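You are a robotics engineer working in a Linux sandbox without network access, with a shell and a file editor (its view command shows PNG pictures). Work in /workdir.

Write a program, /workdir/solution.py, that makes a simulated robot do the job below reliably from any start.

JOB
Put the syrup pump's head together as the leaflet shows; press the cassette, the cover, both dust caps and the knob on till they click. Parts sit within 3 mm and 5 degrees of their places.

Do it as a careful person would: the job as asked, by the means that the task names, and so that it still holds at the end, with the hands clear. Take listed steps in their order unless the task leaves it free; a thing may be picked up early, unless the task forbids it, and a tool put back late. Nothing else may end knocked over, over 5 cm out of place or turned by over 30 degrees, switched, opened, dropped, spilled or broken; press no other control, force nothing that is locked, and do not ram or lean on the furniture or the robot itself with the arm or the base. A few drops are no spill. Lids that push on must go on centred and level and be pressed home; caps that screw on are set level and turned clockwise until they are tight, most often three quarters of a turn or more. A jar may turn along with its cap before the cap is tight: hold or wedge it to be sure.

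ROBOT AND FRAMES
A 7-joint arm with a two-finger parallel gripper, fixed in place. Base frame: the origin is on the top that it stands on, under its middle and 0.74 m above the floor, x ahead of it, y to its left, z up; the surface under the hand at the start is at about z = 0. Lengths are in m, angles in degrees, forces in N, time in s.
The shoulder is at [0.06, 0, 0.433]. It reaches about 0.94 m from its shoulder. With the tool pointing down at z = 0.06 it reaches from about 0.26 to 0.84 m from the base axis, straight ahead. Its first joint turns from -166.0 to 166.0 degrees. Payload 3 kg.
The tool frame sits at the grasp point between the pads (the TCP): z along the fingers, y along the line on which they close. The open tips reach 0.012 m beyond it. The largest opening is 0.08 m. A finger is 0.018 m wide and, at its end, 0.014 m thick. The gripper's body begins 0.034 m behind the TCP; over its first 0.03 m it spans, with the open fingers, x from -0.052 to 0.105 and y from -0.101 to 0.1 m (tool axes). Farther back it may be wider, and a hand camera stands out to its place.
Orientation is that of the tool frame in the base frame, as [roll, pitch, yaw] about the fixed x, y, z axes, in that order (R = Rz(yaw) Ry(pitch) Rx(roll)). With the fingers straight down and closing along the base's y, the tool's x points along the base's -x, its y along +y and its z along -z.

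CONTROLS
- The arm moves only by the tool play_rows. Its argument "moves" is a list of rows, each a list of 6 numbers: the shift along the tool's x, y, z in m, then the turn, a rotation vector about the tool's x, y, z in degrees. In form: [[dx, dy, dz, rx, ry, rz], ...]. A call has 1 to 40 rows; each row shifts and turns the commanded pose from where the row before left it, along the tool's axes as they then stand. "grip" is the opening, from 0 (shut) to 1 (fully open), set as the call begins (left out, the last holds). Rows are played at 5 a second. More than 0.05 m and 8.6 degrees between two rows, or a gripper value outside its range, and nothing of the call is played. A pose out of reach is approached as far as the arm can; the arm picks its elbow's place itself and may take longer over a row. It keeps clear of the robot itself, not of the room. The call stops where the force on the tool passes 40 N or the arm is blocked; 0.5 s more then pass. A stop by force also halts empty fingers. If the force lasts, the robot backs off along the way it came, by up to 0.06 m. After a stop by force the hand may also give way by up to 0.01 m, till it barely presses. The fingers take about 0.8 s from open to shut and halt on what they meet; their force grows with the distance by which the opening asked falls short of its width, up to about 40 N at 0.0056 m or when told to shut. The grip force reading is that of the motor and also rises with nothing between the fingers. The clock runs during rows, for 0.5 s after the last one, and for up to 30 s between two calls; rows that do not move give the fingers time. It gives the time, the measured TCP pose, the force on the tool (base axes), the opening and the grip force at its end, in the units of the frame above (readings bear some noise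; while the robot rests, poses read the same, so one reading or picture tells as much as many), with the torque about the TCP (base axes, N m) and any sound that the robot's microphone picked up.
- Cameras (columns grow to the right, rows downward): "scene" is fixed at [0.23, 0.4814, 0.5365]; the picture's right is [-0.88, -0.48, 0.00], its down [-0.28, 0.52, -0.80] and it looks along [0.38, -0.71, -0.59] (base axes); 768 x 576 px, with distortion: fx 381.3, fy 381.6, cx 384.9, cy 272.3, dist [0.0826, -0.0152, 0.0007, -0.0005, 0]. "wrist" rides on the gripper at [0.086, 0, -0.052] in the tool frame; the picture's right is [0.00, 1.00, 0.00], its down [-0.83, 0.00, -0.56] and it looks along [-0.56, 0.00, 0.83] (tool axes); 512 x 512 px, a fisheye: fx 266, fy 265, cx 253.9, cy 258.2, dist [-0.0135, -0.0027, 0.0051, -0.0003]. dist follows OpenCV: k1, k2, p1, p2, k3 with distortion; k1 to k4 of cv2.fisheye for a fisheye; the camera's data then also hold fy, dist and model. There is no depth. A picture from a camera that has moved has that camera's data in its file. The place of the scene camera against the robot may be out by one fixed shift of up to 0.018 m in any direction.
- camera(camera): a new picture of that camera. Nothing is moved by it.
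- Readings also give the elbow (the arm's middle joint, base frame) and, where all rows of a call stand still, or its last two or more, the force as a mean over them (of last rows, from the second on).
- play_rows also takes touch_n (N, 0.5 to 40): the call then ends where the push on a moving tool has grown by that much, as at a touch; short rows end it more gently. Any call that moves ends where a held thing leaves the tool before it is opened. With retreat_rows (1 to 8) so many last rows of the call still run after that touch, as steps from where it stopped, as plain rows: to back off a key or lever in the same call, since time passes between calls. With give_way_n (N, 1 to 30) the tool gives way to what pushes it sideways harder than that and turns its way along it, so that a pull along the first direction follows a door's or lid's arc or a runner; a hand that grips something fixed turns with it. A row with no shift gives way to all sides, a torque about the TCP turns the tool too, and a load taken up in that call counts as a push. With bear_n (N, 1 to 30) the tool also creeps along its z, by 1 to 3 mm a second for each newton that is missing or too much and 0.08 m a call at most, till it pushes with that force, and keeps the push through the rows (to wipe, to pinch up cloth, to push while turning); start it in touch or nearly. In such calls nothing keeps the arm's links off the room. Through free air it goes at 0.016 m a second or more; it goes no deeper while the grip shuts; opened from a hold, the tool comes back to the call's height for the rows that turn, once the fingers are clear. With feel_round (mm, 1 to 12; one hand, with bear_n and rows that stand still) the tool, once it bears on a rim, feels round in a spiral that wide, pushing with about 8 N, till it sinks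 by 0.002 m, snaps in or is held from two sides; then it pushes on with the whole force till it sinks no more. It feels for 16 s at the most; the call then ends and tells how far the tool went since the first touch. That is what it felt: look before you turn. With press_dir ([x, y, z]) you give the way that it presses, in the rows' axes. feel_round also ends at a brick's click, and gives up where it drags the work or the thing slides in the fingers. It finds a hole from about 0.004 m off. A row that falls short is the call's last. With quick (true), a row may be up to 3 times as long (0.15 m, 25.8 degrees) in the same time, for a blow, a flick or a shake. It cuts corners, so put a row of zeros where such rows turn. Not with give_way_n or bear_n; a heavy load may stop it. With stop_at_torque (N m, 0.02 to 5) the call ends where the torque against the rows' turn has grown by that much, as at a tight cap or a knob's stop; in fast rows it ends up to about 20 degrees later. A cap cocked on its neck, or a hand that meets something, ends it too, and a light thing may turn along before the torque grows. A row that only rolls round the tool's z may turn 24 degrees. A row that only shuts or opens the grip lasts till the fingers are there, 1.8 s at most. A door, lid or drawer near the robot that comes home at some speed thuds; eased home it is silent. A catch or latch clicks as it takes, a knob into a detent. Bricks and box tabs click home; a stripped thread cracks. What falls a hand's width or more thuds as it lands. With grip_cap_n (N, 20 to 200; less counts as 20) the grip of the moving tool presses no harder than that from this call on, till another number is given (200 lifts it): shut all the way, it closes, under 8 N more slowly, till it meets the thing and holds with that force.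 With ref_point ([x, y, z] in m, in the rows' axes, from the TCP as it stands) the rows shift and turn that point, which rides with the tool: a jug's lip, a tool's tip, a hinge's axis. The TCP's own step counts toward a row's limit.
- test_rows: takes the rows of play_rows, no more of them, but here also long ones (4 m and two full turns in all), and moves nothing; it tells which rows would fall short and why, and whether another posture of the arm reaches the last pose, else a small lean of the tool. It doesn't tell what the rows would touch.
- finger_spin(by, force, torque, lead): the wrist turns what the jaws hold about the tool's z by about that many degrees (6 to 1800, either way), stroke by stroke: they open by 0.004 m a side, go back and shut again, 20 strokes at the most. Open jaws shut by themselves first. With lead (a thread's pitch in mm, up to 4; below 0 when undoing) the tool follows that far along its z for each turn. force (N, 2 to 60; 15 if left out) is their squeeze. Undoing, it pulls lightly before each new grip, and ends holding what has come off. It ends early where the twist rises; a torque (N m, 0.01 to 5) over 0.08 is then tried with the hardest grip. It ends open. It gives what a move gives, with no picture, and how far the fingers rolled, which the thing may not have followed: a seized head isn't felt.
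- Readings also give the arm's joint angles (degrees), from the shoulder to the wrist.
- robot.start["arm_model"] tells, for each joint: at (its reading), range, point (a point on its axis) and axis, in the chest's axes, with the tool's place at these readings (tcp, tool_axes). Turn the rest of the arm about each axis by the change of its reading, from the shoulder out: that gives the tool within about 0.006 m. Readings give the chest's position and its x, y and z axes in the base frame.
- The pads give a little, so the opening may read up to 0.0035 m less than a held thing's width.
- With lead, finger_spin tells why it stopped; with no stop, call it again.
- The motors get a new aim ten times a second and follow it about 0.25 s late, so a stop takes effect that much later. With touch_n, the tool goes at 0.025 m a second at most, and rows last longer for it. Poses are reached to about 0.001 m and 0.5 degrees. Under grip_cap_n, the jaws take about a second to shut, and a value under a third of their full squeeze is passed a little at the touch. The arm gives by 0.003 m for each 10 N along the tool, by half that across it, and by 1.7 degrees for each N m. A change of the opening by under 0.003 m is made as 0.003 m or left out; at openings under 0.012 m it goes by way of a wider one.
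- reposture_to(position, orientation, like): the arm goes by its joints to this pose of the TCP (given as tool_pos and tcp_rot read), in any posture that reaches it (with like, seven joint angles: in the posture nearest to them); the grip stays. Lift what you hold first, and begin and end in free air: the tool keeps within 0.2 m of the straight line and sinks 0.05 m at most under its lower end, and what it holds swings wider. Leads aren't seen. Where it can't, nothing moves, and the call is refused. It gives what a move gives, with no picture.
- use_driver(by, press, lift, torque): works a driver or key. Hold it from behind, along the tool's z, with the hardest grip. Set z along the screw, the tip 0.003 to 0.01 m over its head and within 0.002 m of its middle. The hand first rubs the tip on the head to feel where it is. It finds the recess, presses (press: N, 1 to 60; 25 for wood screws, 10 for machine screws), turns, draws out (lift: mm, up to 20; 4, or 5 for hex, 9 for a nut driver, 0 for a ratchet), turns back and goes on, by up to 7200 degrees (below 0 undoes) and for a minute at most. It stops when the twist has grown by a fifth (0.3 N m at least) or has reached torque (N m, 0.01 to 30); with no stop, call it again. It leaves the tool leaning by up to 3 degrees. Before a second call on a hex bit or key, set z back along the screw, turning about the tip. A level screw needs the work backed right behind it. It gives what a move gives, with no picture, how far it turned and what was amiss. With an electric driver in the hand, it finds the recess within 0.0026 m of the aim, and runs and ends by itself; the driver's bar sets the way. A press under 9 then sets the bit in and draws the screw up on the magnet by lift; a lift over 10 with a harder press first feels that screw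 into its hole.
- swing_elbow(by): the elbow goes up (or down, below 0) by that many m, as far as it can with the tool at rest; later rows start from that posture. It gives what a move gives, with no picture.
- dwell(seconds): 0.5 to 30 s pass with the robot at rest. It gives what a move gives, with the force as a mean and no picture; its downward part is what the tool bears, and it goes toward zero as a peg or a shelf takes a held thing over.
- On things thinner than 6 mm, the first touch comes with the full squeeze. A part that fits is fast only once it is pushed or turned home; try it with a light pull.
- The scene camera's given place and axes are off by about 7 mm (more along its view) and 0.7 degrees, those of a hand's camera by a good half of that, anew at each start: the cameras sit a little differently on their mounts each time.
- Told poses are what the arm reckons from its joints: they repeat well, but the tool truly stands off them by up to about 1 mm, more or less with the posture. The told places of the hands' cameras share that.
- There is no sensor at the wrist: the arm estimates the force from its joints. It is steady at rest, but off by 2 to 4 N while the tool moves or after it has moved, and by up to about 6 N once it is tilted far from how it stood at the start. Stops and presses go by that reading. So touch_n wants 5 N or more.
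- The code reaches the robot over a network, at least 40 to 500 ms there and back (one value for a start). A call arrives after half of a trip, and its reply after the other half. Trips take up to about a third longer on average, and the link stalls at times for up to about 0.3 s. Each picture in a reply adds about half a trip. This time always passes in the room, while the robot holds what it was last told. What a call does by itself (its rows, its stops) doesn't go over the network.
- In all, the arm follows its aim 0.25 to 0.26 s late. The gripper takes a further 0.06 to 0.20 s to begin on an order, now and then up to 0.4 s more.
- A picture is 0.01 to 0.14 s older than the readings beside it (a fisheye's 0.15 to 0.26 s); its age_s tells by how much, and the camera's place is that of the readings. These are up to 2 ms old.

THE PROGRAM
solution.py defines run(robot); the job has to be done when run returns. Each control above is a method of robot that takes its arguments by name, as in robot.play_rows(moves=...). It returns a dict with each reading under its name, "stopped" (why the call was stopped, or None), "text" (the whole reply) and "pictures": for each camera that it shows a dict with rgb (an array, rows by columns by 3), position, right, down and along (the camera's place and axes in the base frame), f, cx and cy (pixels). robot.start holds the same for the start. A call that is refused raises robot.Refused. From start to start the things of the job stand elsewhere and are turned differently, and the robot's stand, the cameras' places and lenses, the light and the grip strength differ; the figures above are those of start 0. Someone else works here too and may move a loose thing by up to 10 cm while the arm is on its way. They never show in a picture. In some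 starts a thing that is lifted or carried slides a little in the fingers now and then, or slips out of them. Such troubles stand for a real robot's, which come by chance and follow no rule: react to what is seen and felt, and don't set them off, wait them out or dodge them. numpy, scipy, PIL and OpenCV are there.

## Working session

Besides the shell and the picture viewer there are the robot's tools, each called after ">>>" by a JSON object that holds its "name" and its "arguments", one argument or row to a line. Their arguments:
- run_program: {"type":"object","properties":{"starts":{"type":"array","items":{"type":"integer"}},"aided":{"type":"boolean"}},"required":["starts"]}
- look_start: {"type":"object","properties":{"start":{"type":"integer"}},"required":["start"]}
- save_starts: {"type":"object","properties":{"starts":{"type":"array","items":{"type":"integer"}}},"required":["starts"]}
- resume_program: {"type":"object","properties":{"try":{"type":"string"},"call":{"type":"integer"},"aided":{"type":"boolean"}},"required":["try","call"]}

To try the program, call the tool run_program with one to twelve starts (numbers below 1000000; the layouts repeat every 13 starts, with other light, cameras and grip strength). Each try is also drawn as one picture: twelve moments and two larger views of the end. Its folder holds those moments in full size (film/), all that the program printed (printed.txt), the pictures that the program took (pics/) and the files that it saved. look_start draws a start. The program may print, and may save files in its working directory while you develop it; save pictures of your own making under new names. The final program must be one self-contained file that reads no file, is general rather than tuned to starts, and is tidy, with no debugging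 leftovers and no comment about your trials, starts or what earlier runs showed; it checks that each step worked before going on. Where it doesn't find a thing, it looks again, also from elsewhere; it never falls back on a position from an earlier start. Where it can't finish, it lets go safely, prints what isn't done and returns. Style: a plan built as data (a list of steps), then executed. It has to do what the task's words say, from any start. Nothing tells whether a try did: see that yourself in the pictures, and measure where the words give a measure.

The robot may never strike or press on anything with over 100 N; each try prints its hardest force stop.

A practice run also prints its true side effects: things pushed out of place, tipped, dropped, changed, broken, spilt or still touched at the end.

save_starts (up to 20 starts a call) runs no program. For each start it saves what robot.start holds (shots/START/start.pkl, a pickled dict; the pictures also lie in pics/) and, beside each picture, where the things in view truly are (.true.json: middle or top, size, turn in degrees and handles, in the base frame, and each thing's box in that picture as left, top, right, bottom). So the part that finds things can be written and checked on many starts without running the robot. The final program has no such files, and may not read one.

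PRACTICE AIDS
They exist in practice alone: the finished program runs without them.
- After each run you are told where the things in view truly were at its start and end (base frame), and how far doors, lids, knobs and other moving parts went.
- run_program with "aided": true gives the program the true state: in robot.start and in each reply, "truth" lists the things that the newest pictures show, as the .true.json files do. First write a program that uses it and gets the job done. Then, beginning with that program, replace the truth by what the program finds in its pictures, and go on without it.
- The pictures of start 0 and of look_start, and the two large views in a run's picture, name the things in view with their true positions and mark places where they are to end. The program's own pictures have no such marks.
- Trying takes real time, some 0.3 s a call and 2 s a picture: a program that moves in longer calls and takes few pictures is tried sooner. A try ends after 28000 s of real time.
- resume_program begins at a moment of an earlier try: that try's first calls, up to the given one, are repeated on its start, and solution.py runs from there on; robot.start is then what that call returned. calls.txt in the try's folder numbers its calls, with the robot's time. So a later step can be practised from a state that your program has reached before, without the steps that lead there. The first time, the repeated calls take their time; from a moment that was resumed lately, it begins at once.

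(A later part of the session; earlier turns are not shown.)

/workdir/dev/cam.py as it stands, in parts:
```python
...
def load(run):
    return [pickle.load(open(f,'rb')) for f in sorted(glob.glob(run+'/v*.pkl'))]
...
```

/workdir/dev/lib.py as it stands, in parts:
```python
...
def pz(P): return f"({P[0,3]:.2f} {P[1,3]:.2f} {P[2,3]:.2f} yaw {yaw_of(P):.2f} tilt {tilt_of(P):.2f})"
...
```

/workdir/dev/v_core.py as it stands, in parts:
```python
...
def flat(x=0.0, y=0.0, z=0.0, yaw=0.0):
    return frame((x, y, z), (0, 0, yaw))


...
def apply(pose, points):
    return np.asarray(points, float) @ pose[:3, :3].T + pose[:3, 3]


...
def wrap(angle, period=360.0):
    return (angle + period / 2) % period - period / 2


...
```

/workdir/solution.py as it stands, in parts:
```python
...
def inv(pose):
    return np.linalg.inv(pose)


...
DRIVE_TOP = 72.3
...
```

```bash
cd /workdir; ls runs runs/* | head -80; ls start0/pics shots/5 shots/5/pics; cat shots/5/pics/*scene.true.json | head -c 3500
```

```text
runs:
002_start1
003_start0
004_start5
005_start5
006_start5

runs/002_start1:
pics

runs/003_start0:
calls.txt
film
film.png
pics
printed.txt
solution.py
v000_leaf.pkl
v001_leaf.pkl
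v002_leaf.pkl
v003_leaf.pkl
v004_leaf.pkl
v005_leaf.pkl
v006_leaf.pkl
v007_leaf.pkl
v008_leaf.pkl
v009_part.pkl
v010_part.pkl
v011_part.pkl
v012_part.pkl
v013_part.pkl
v014_part.pkl
v015_part.pkl
v016_part.pkl
v017_part.pkl
v018_part.pkl
v019_part.pkl
v020_part.pkl

runs/004_start5:
calls.txt
film
film.png
pics
printed.txt
solution.py
v000_top.pkl
v001_drive.pkl
v002_drive.pkl
v003_drive.pkl
v004_drive.pkl
v005_drive.pkl
v006_drive.pkl
v007_drive.pkl
v008_drive.pkl
v009_drive.pkl
v010_drive.pkl
v011_drive.pkl
v012_drive.pkl
v013_drive.pkl
v014_drive.pkl
v015_grip.pkl
v016_grip.pkl
v017_grip.pkl
v018_grip.pkl
v019_drive.pkl
v020_drive.pkl
v021_spindle.pkl
v022_spindle.pkl
v023_spindle.pkl
v024_x.pkl
v025_pumpr.pkl
v026_pumpr.pkl
v027_pumpr.pkl
v028_pumpr.pkl
v029_x.pkl
v030_starp.pkl
v031_starp.pkl
v032_starp.pkl
v033_starp.pkl
shots/5:
pics
start.pkl

shots/5/pics:
000_scene.json
000_scene.png
000_scene.true.json
000_wrist.json
000_wrist.png
000_wrist.true.json

start0/pics:
000_scene.json
000_scene.png
000_wrist.json
000_wrist.png
{"time_s": 0.0, "things": [{"name": "pump drive", "centre": [0.499, -0.112, 0.063], "size": [0.2, 0.14, 0.106], "yaw": 179.0, "tilt": 0, "foot_top_z": [0.01, 0.116], "box": [189, 268, 280, 338]}, {"name": "pump rotor", "centre": [0.674, -0.115, 0.027], "size": [0.056, 0.056, 0.034], "yaw": 179.0, "tilt": 0, "foot_top_z": [0.01, 0.044], "box": [150, 316, 177, 339]}, {"name": "pump roller", "centre": [0.771, -0.007, 0.019], "size": [0.016, 0.015, 0.018], "yaw": 89.0, "tilt": 0, "foot_top_z": [0.01, 0.028], "box": [102, 373, 116, 384]}, {"name": "pump roller", "centre": [0.716, -0.006, 0.019], "size": [0.016, 0.015, 0.018], "yaw": 89.0, "tilt": 0, "foot_top_z": [0.01, 0.028], "box": [133, 363, 145, 374]}, {"name": "pump roller", "centre": [0.661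, -0.005, 0.019], "size": [0.016, 0.015, 0.018], "yaw": 89.0, "tilt": 0, "foot_top_z": [0.01, 0.028], "box": [162, 354, 174, 365]}, {"name": "pump roller", "centre": [0.606, -0.004, 0.019], "size": [0.016, 0.015, 0.018], "yaw": 89.0, "tilt": 0, "foot_top_z": [0.01, 0.028], "box": [189, 346, 200, 356]}, {"name": "star plate", "centre": [0.769, -0.117, 0.021], "size": [0.043, 0.041, 0.004], "yaw": 179.0, "tilt": 0, "foot_top_z": [0.019, 0.023], "box": [103, 331, 129, 350]}, {"name": "tube cassette", "centre": [0.294, -0.111, 0.035], "size": [0.128, 0.104, 0.05], "yaw": 179.0, "tilt": 0, "foot_top_z": [0.01, 0.06], "box": [288, 266, 333, 302]}, {"name": "clear pump cover", "centre": [0.236, 0.027, 0.023], "size": [0.084, 0.084, 0.026], "yaw": 89.0, "tilt": 0, "foot_top_z": [0.01, 0.036], "box": [331, 299, 362, 322]}, {"name": "red dust cap", "centre": [0.326, 0.026, 0.019], "size": [0.014, 0.014, 0.017], "yaw": 89.0, "tilt": 0, "foot_top_z": [0.01, 0.027], "box": [311, 317, 317, 325]}, {"name": "yellow dust cap", "centre": [0.381, 0.025, 0.019], "size": [0.014, 0.014, 0.017], "yaw": 89.0, "tilt": 0, "foot_top_z": [0.01, 0.027], "box": [289, 323, 297, 331]}, {"name": "speed knob", "centre": [0.461, 0.023, 0.019], "size": [0.024, 0.023, 0.018], "yaw": 89.0, "tilt": 0, "foot_top_z": [0.01, 0.028], "box": [255, 332, 266, 344]}, {"name": "green parts board", "centre": [0.5, -0.052, 0.01], "size": [0.66, 0.3, 0.019], "yaw": 179.0, "tilt": 0, "foot_top_z": [0.0, 0.019], "box": [66, 259, 378, 435]}]}
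```

View /workdir/start0/pics/000_scene.png

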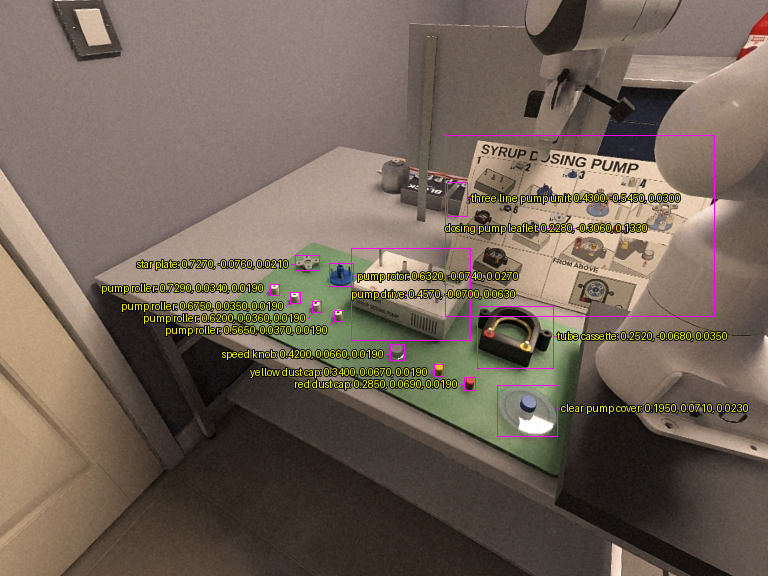

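```bash
cd /workdir/dev; cat > /tmp/t.py <<'E'
from lib import *
import json
for s in range(13):
    T=json.load(open(f'/workdir/shots/{s}/pics/000_scene.true.json'))['things']
    d=[t for t in T if t['name']=='pump drive'][0]
    D=flat(d['centre'][0]*1000,d['centre'][1]*1000,DRIVE_TOP,d['yaw'])@flat(-23,11.5)
    st=pickle.load(open(f'/workdir/shots/{s}/start.pkl','rb'))
    out=[]
    for t in T:
        if t['name'] in('pump drive',): continue
        p=apply(inv(D),np.array(t['centre'])*1000)
        out.append(f"{t['name'].split()[-1][:5]}({p[0]:.0f},{p[1]:.0f},{wrap(t['yaw']-d['yaw']):.0f})")
    print(s,pz(D),np.round(st['tool_pos'],2),' '.join(out))
print(st['arm_model'])
print(st.keys())
E
PYTHONPATH=. python3 /tmp/t.py; cat ../runs/005_start5/printed.txt | cut -c1-220 | head -60
```

```text
   . t0.0 p[480.2 -68.2 352.9] e[0. 0. 0.] r[0. 0. 0.] F[0. 0. 0.] o80.0 J[-2, -15, -7, 147, -2, 47, -7]
== cal
   . t2.9 p[ 531.9 -108.5  159.6] e[-0.16  0.58 -0.4 ] r[-0.1  0.1  0. ] F[-0.1 -1.9  3. ] o80.0 J[-5, 21, -7, 139, 6, 20, -17] mean force: [-0.19, -1.92, 2.76]
cal view (525.87 -127.29 70.33 yaw 178.67 tilt 0.50) 1.0
   . t7.7 p[ 485.6 -168.8  159.6] e[-0.42 -0.52 -0.4 ] r[ 0.  -0.   0.1] F[-0.8 -0.6 -0.5] o80.0 J[6, 20, -24, 144, 25, 20, 51] mean force: [-1.05, -0.59, -0.29]
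   . t8.9 p[ 485.6 -168.8  159.6] e[-0.42 -0.52 -0.4 ] r[ 0.  -0.   0.1] F[-1.  -0.5 -0.3] o80.0 J[6, 20, -24, 144, 25, 20, 51] out of reach, approached as far as the arm can: row 1
   . t10.3 p[ 485.6 -168.8  159.6] e[-0.42 -0.52 -0.4 ] r[ 0.  -0.   0.1] F[-1.  -0.5 -0.4] o80.0 J[6, 20, -24, 144, 25, 20, 51] mean force: [-0.97, -0.53, -0.4]
cal view (518.84 -130.36 70.11 yaw 178.70 tilt 0.30) 1.0
   . t15.1 p[ 557.  -109.9  200.1] e[-0.05 -0.39  0.1 ] r[ 0.3   0.09 -0.1 ] F[ 0.6 -1.3  0.7] o80.0 J[-3, 17, -9, 136, 6, 28, -16] mean force: [0.64, -1.24, 0.77]
cal view (525.89 -127.44 69.75 yaw 178.68 tilt 0.19) 1.0
   . t19.9 p[487.6 -48.8 160. ] e[-0.51 -0.5   0.  ] r[-0.  -0.1 -0. ] F[-1.2 -2.3  1.1] o80.0 J[-16, 15, 8, 150, -8, 15, -90] mean force: [-1.3, -2.14, 1.07]
cal view (522.76 -120.04 70.39 yaw 178.68 tilt 0.48) 1.0
   . t24.7 p[ 441.9 -108.2  159.4] e[-0.17 -0.69 -0.6 ] r[ 0.1 -0.2 -0.4] F[-0.9 -0.9 -0.5] o80.0 J[-45, 14, 24, 155, -24, 13, -177] mean force: [-0.85, -0.9, -0.34]
   . t25.9 p[ 441.9 -108.2  159.4] e[-0.17 -0.69 -0.6 ] r[ 0.1 -0.2 -0.4] F[-1.  -0.9 -0.5] o80.0 J[-45, 14, 24, 155, -24, 13, -177] out of reach, approached as far as the arm can: row 1
   . t27.3 p[ 441.9 -108.2  159.4] e[-0.17 -0.69 -0.6 ] r[ 0.1 -0.2 -0.4] F[-0.9 -1.  -0.5] o80.0 J[-45, 14, 24, 155, -24, 13, -177] mean force: [-0.89, -0.95, -0.42]
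cal view (515.62 -123.27 69.74 yaw 178.58 tilt 0.34) 0.9840186238288879
mount [ 86.44  -0.01 -51.26   0.76  -0.4    0.  ] 0.13150673193545012
cal [ 0.52 -2.93 -4.75  0.05  0.59 -0.08  1.66  0.77  0.05] 0.10661745027448197
drive (520.12 -124.64 72.30 yaw 179.05 tilt 0.00)
== rotor
   . t32.5 p[674.6 -45.7  99.7] e[-0.57 -0.69 -0.3 ] r[0.   0.3  0.15] F[ 0.1 -0.1  1.2] o80.0 J[-10, 43, 6, 109, -9, 29, -88] mean force: [0.3, -0.19, 0.84]
   . t34.4 p[674.6 -45.8  99.8] e[-0.57 -0.79 -0.2 ] r[0.   0.3  0.15] F[ 0.  -0.1  1.1] o29.3 J[-10, 43, 6, 109, -9, 29, -88] mean force: [0.05, -0.09, 1.15]
found (673.21 -114.73 9.72 yaw 178.86 tilt 0.00) 0.835835337638855 view 5 truth [0.674, -0.115, 0.027] 179.0
grasp z axis [ 0.  0. -1.]
   . t37.1 p[ 676.3 -115.    71.4] e[ 3.09 -0.27 12.4 ] r[-0.39  0.41 -0.16] F[ 1.1 -1.7  1.5] o29.3 J[-16, 48, 5, 104, -9, 28, -93] stops so far: 1, the hardest at 40 N stopped in row 7: the force on the tool passed its
close (673.58 -114.63 10.07 yaw 179.32 tilt 0.00) 0.6836254596710205 view 6
   . t38.9 p[ 676.7 -114.3   70.7] e[ 3.49  0.43 25.7 ] r[-0.4   0.21 -0.16] F[ 1.  -1.7  1.5] o29.3 J[-16, 48, 5, 104, -9, 28, -93] stops so far: 1, the hardest at 40 N stopped in row 2: the force on the tool changed by
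   . t41.3 p[ 677.6 -114.7   41.6] e[4.39 0.03 4.6 ] r[-0.27  1.41 -0.16] F[9.7 1.  7.4] o29.3 J[-16, 53, 5, 101, -10, 28, -93] mean force: [9.91, 1.04, 7.41] stops so far: 1, the hardest at 40 N
settle 0 [4.39 0.03 4.6 ] [-0.27  1.41 -0.16]
   . t43.0 p[ 675.7 -114.4   41.6] e[6.45 0.36 8.74] r[-0.31  2.42  0.62] F[16.7 -0.4 10.4] o29.3 J[-16, 53, 5, 101, -10, 28, -94] mean force: [17.12, -0.23, 10.18] stops so far: 1, the hardest at 40 N
settle 1 [2.49 0.33 4.6 ] [-0.08  1.3   0.74]
   . t45.2 p[ 675.6 -114.6   41.4] e[6.35 0.16 8.54] r[-0.2   2.52  0.42] F[16.3 -0.6 10.5] o14.5 J[-16, 53, 5, 101, -10, 28, -94] mean force: [16.4, -0.52, 10.38] stops so far: 1, the hardest at 40 N
gripped (673.37 -114.81 10.12 yaw 178.21 tilt 0.01) 0.19803659617900848 view 7 in tool [ 0.24  1.46 31.33] expected [ 0.16  1.62 31.45]
   . t47.0 p[ 674.2 -116.3   46.5] e[ 4.95 -1.54  1.64] r[0.37 0.62 0.92] F[16.3 -4.2 -2.2] o14.5 J[-17, 52, 6, 103, -10, 25, -95] stops so far: 1, the hardest at 40 N
   . t48.2 p[ 672.2 -114.5   64.8] e[151.31   9.99 -93.94] r[ 0.38 -2.   -0.3 ] F[ 0.1 -1.9 -0.2] o14.5 J[-17, 49, 6, 106, -10, 26, -94] stops so far: 2, the hardest at 40 N stopped in row 3: the force on the tool passed
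carried 0.7139387726783752 view 8 in tool [ 0.08 -0.18 30.53] turn [-0.38 -0.58  0.89]
drive now (520.12 -124.64 72.30 yaw 179.05 tilt 0.00) 0.0
   . t52.8 p[ 586.4 -119.9  109.6] e[ 65.51   4.59 -27.14] r[ 0.29 -0.9  -0.29] F[-0.4 -0.8 -0.6] o0.0 J[-21, 34, 7, 126, -10, 21, -95] stops so far: 2, the hardest at 40 N stopped in row 17: the held thing left the tool
settle 0 [ 65.51   4.59 -27.14] [ 0.29 -0.9  -0.29]
   . t59.1 p[ 461.3 -128.4  161.3] e[-0.64  0.21  0.13] r[ 0.24 -0.12 -0.02] F[ 0.2 -0.6 -0.8] o0.0 J[-28, 14, 8, 150, -9, 18, -100] mean force: [0.16, -0.59, -0.85] stops so far: 2, the hardest at 40 N
settle 1 [-59.59  -3.91  24.56] [0.   0.6  0.21]
   . t62.7 p[ 514.9 -124.7  139.1] e[-0.67  0.39  0.04] r[ 0.04 -0.04  0.15] F[-0.7 -1.6  2.2] o0.0 J[-24, 23, 7, 140, -11, 19, -97] mean force: [-0.53, -1.61, 2.27] stops so far: 2, the hardest at 40 N
settle 2 [-5.99 -0.21  2.36] [-0.2   0.2   0.21]
   . t64.5 p[ 520.8 -124.5  137.1] e[-0.17  0.4   0.16] r[-0.12  0.12 -0.18] F[-0.4 -1.4  1.4] o0.0 J[-24, 24, 7, 139, -11, 19, -96] mean force: [-0.31, -1.37, 1.17] stops so far: 2, the hardest at 40 N
settle 3 [-0.09 -0.01  0.36] [-0.2   0.2  -0.29]
   . t68.3 p[ 520.4 -124.   126.7] e[-0.57  0.9  -0.24] r[-0.12  0.12 -0.18] F[ 0.3 -0.6  1. ] o0.0 J[-24, 26, 7, 138, -12, 18, -95] mean force: [0.19, -0.69, 0.78] stops so far: 2, the hardest at 40 N
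enter True above seat 22.960306111051764
   . t71.6 p[ 520.1 -124.5  113.8] e[-0.87  0.4  12.86] r[-0.12  0.12 -0.18] F[-0.9 -1.9  2. ] o0.0 J[-23, 28, 6, 138, -13, 16, -95] stops so far: 2, the hardest at 40 N stopped in row 12: the force on the tool changed b
down False above seat 10.060306111051759
   . t73.9 p[ 520.1 -124.8  113.9] e[ 0.  -0.3  0.1] r[ 0.2 -0.1  0. ] F[-0.5 -2.2  1. ] o6.0 J[-24, 28, 6, 138, -12, 16, -95] mean force: [-0.59, -2.16, 1.12] stops so far: 2, the hardest at 40 N
   . t76.4 p[ 519.9 -125.2  158.3] e[-0.2 -0.4 -0.6] r[-0.  0. -0.] F[-2.2 -1.6  0.3] o6.0 J[-26, 20, 9, 140, -10, 22, -97] mean force: [-2.38, -1.7, 0.2] stops so far: 2, the hardest at 40 N
placed (0.71 0.21 -2.06 yaw -1.52 tilt 1.80) 0.05879820138216019 view 11
== roller0
   . t81.3 p[820.7  42.6  86.6] e[-0.62  0.93  1.6 ] r[-0.   -0.14  0.15] F[ 0.4 -1.   0.3] o6.0 J[2, 68, 3, 61, -3, 51, -40] mean force: [0.46, -1.23, 0.11] stops so far: 2, the hardest at 40 N
   . t83.0 p[820.7  42.6  86.7] e[-0.62  0.93  1.7 ] r[-0.   -0.14  0.15] F[ 0.3 -1.   0.3] o30.0 J[2, 68, 3, 61, -3, 51, -40] mean force: [0.39, -1.02, 0.27] stops so far: 2, the hardest at 40 N
found (769.60 -6.83 9.95 yaw 179.05 tilt 0.00) 0.9537572264671326 view 12 truth [0.771, -0.007, 0.019] 89.0
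grasp z axis [ 0.  0. -1.]
   . t85.9 p[769.   -6.4  48.8] e[-0.6   0.43  0.8 ] r[-0.   -0.14  0.15] F[ 0.9 -1.5  1.1] o30.0 J[-3, 62, 2, 79, -4, 38, -43] mean force: [0.9, -1.45, 1.06] stops so far: 2, the hardest at 40 N
close (769.25 -7.37 10.00 yaw 179.05 tilt 0.00) 0.74301677942276 view 13
   . t87.9 p[769.7  -5.8  35.3] e[0.1  1.03 1.3 ] r[-0.   -0.14  0.15] F[-0.5 -2.   0.8] o30.0 J[-2, 64, 2, 78, -4, 38, -43] stops so far: 2, the hardest at 40 NTraceback (most recent call last):
  File "/tmp/t.py", line 1, in <module>
    from lib import *
  File "/workdir/dev/lib.py", line 5, in <module>
    exec(compile(_src,'solution','exec'))
    ~~~~^^^^^^^^^^^^^^^^^^^^^^^^^^^^^^^^^
  File "solution", line 9, in <module>
    d=pickle.load(open(f,'rb')); v=View(d['pic']); v.name=f.split('/')[-1]; r=d['reply']
    ^^^^^^
ModuleNotFoundError: No module named 'cv2'
```

```bash
cd /workdir/dev; which -a python python3; python -c "import cv2;print(cv2.__version__)"; python3 -c "import cv2;print(cv2.__version__)"; echo $PYTHONPATH; PYTHONPATH=$PYTHONPATH:. python3 /tmp/t.py
```

```text
/bin/python
/bin/python3
4.12.0
4.12.0
0 (479.80 -81.90 72.30 yaw 179.00 tilt 0.00) [ 0.29 -0.29  0.3 ] rotor(-152,-11,0) rolle(-247,-120,-90) rolle(-193,-120,-90) rolle(-138,-120,-90) rolle(-83,-120,-90) plate(-247,-10,0) casse(228,-10,0) cover(287,-148,-90) cap(197,-147,-90) cap(142,-146,-90) knob(62,-147,-90) leafl(248,228,3) canis(267,468,-179) unit(42,464,-179) canis(342,469,-179)
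1 (491.00 -88.50 72.30 yaw -180.00 tilt 0.00) [0.47 0.05 0.28] rotor(-152,-12,0) rolle(-246,-123,-90) rolle(-191,-122,-90) rolle(-136,-122,-90) rolle(-81,-122,-90) plate(-247,-13,0) casse(228,-9,0) cover(289,-145,-90) cap(199,-146,-90) cap(144,-146,-90) knob(64,-146,-90) board(24,-72,0)
2 (500.20 -126.10 72.30 yaw -179.00 tilt 0.00) [0.47 0.3  0.29] rotor(-151,-10,0) rolle(-247,-121,-90) rolle(-192,-121,-90) rolle(-137,-121,-90) rolle(-82,-121,-90) plate(-246,-11,0) casse(228,-10,0) cover(288,-147,-90) cap(198,-148,-90) cap(143,-147,-90) knob(63,-146,-90)
3 (484.00 -86.50 72.30 yaw 180.00 tilt 0.00) [0.46 0.14 0.33] rotor(-152,-11,0) rolle(-248,-120,-90) rolle(-193,-121,-90) rolle(-138,-121,-90) rolle(-83,-122,-90) plate(-247,-10,0) casse(228,-11,0) cover(287,-148,-90) cap(197,-148,-90) cap(142,-148,-90) knob(62,-148,-90) board(23,-72,0)
4 (483.39 -126.69 72.30 yaw -178.00 tilt 0.00) [0.51 0.2  0.31] rotor(-152,-10,0) rolle(-247,-120,-90) rolle(-193,-120,-90) rolle(-138,-121,-90) rolle(-83,-121,-90) plate(-247,-10,0) casse(228,-11,0) cover(287,-148,-90) cap(197,-148,-90) cap(142,-148,-90) knob(62,-147,-90) board(23,-72,0)
5 (521.80 -123.90 72.30 yaw 179.00 tilt 0.00) [ 0.48 -0.07  0.35] rotor(-152,-12,0) rolle(-247,-121,-90) rolle(-192,-121,-90) rolle(-137,-121,-90) rolle(-82,-121,-90) plate(-247,-11,0) casse(228,-9,0) cover(288,-146,-90) cap(198,-146,-90) cap(143,-146,-90) knob(63,-146,-90) board(23,-72,0)
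6 (309.13 -438.40 72.30 yaw 135.00 tilt 0.00) [ 0.47 -0.21  0.31] rotor(-151,-12,0) rolle(-246,-121,-90) rolle(-191,-121,-90) rolle(-136,-121,-90) rolle(-82,-122,-90) plate(-246,-11,0) casse(229,-9,0) cover(288,-147,-90) cap(199,-147,-90) cap(144,-147,-90) knob(63,-147,-90) board(24,-72,0)
7 (519.80 -124.90 72.30 yaw 179.00 tilt 0.00) [ 0.42 -0.24  0.36] rotor(-152,-13,0) rolle(-246,-123,-90) rolle(-191,-123,-90) rolle(-136,-122,-90) rolle(-81,-122,-90) plate(-247,-13,0) casse(228,-9,0) cover(289,-146,-90) cap(199,-146,-90) cap(144,-146,-90) knob(64,-147,-90) leafl(331,234,-5) board(24,-71,0)
8 (491.80 -80.90 72.30 yaw 179.00 tilt 0.00) [ 0.37 -0.31  0.3 ] rotor(-152,-12,0) rolle(-248,-120,-90) rolle(-193,-121,-90) rolle(-138,-121,-90) rolle(-83,-121,-90) plate(-247,-10,0) casse(228,-11,0) cover(287,-148,-90) cap(197,-147,-90) cap(142,-147,-90) knob(62,-147,-90) leafl(353,223,6) unit(54,465,-179) canis(204,468,-179) canis(279,469,-179)
9 (308.13 -438.40 72.30 yaw 135.00 tilt 0.00) [ 0.43 -0.11  0.28] rotor(-152,-12,0) rolle(-247,-122,-90) rolle(-192,-122,-90) rolle(-137,-122,-90) rolle(-82,-122,-90) plate(-247,-11,0) casse(228,-10,0) cover(287,-147,-90) cap(198,-147,-90) cap(143,-147,-90) knob(63,-147,-90) board(23,-72,0)
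10 (480.80 -79.90 72.30 yaw 179.00 tilt 0.00) [0.34 0.21 0.38] rotor(-152,-13,0) rolle(-246,-123,-90) rolle(-191,-123,-90) rolle(-136,-122,-90) rolle(-81,-122,-90) plate(-247,-13,0) casse(228,-9,0) cover(288,-146,-90) cap(198,-146,-90) cap(143,-146,-90) knob(63,-147,-90)
11 (503.20 -86.10 72.30 yaw -179.00 tilt 0.00) [0.37 0.28 0.28] rotor(-152,-12,0) rolle(-247,-123,-90) rolle(-192,-123,-90) rolle(-137,-123,-90) rolle(-82,-122,-90) plate(-247,-13,0) casse(227,-8,0) cover(289,-144,-90) cap(199,-145,-90) cap(144,-146,-90) knob(64,-146,-90) board(23,-72,0)
12 (476.00 -135.50 72.30 yaw 180.00 tilt 0.00) [0.54 0.   0.38] rotor(-152,-11,0) rolle(-248,-121,-90) rolle(-193,-121,-90) rolle(-138,-121,-90) rolle(-83,-122,-90) plate(-247,-11,0) casse(228,-10,0) cover(287,-148,-90) cap(197,-147,-90) cap(142,-147,-90) knob(62,-146,-90) board(23,-72,0)
{'at': [0.22, -8.27, 0.26, 136.17, 0.04, 52.1, 0.45], 'range': [[-164.0, 164.0], [-99.0, 99.0], [-164.0, 164.0], [6.0, 174.0], [-164.0, 164.0], [-33.0, 179.0], [-209.0, 119.0]], 'point': [[0.06, 0.0, 0.0], [0.06, 0.0, 0.0], [0.0146, -0.0002, 0.3128], [0.0962, 0.0005, 0.3246], [0.4499, 0.0034, 0.1538], [0.4499, 0.0034, 0.1538], [0.5378, 0.004, 0.0468]], 'axis': [[0.0, 0.0, 1.0], [-0.0038, 1.0, 0.0], [-0.1438, -0.0005, 0.9896], [-0.0083, 1.0, -0.0007], [0.789, 0.0062, -0.6143], [-0.0079, 1.0, 0.0], [-0.0001, 0.0, -1.0]], 'slides': [False, False, False, False, False, False, False], 'tcp': [0.5378, 0.004, -0.0532], 'tool_axes': [[-1.0, -0.0001, 0.0001], [-0.0001, 1.0, 0.0], [-0.0001, 0.0, -1.0]]}
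dict_keys(['stopped', 'text', 'clock', 'tool_pos', 'tcp_rot', 'force', 'ft_torque', 'opening', 'gripper_force', 'joint angles', 'elbow', 'chest position', 'chest axes', 'pictures', 'arm_model'])
```

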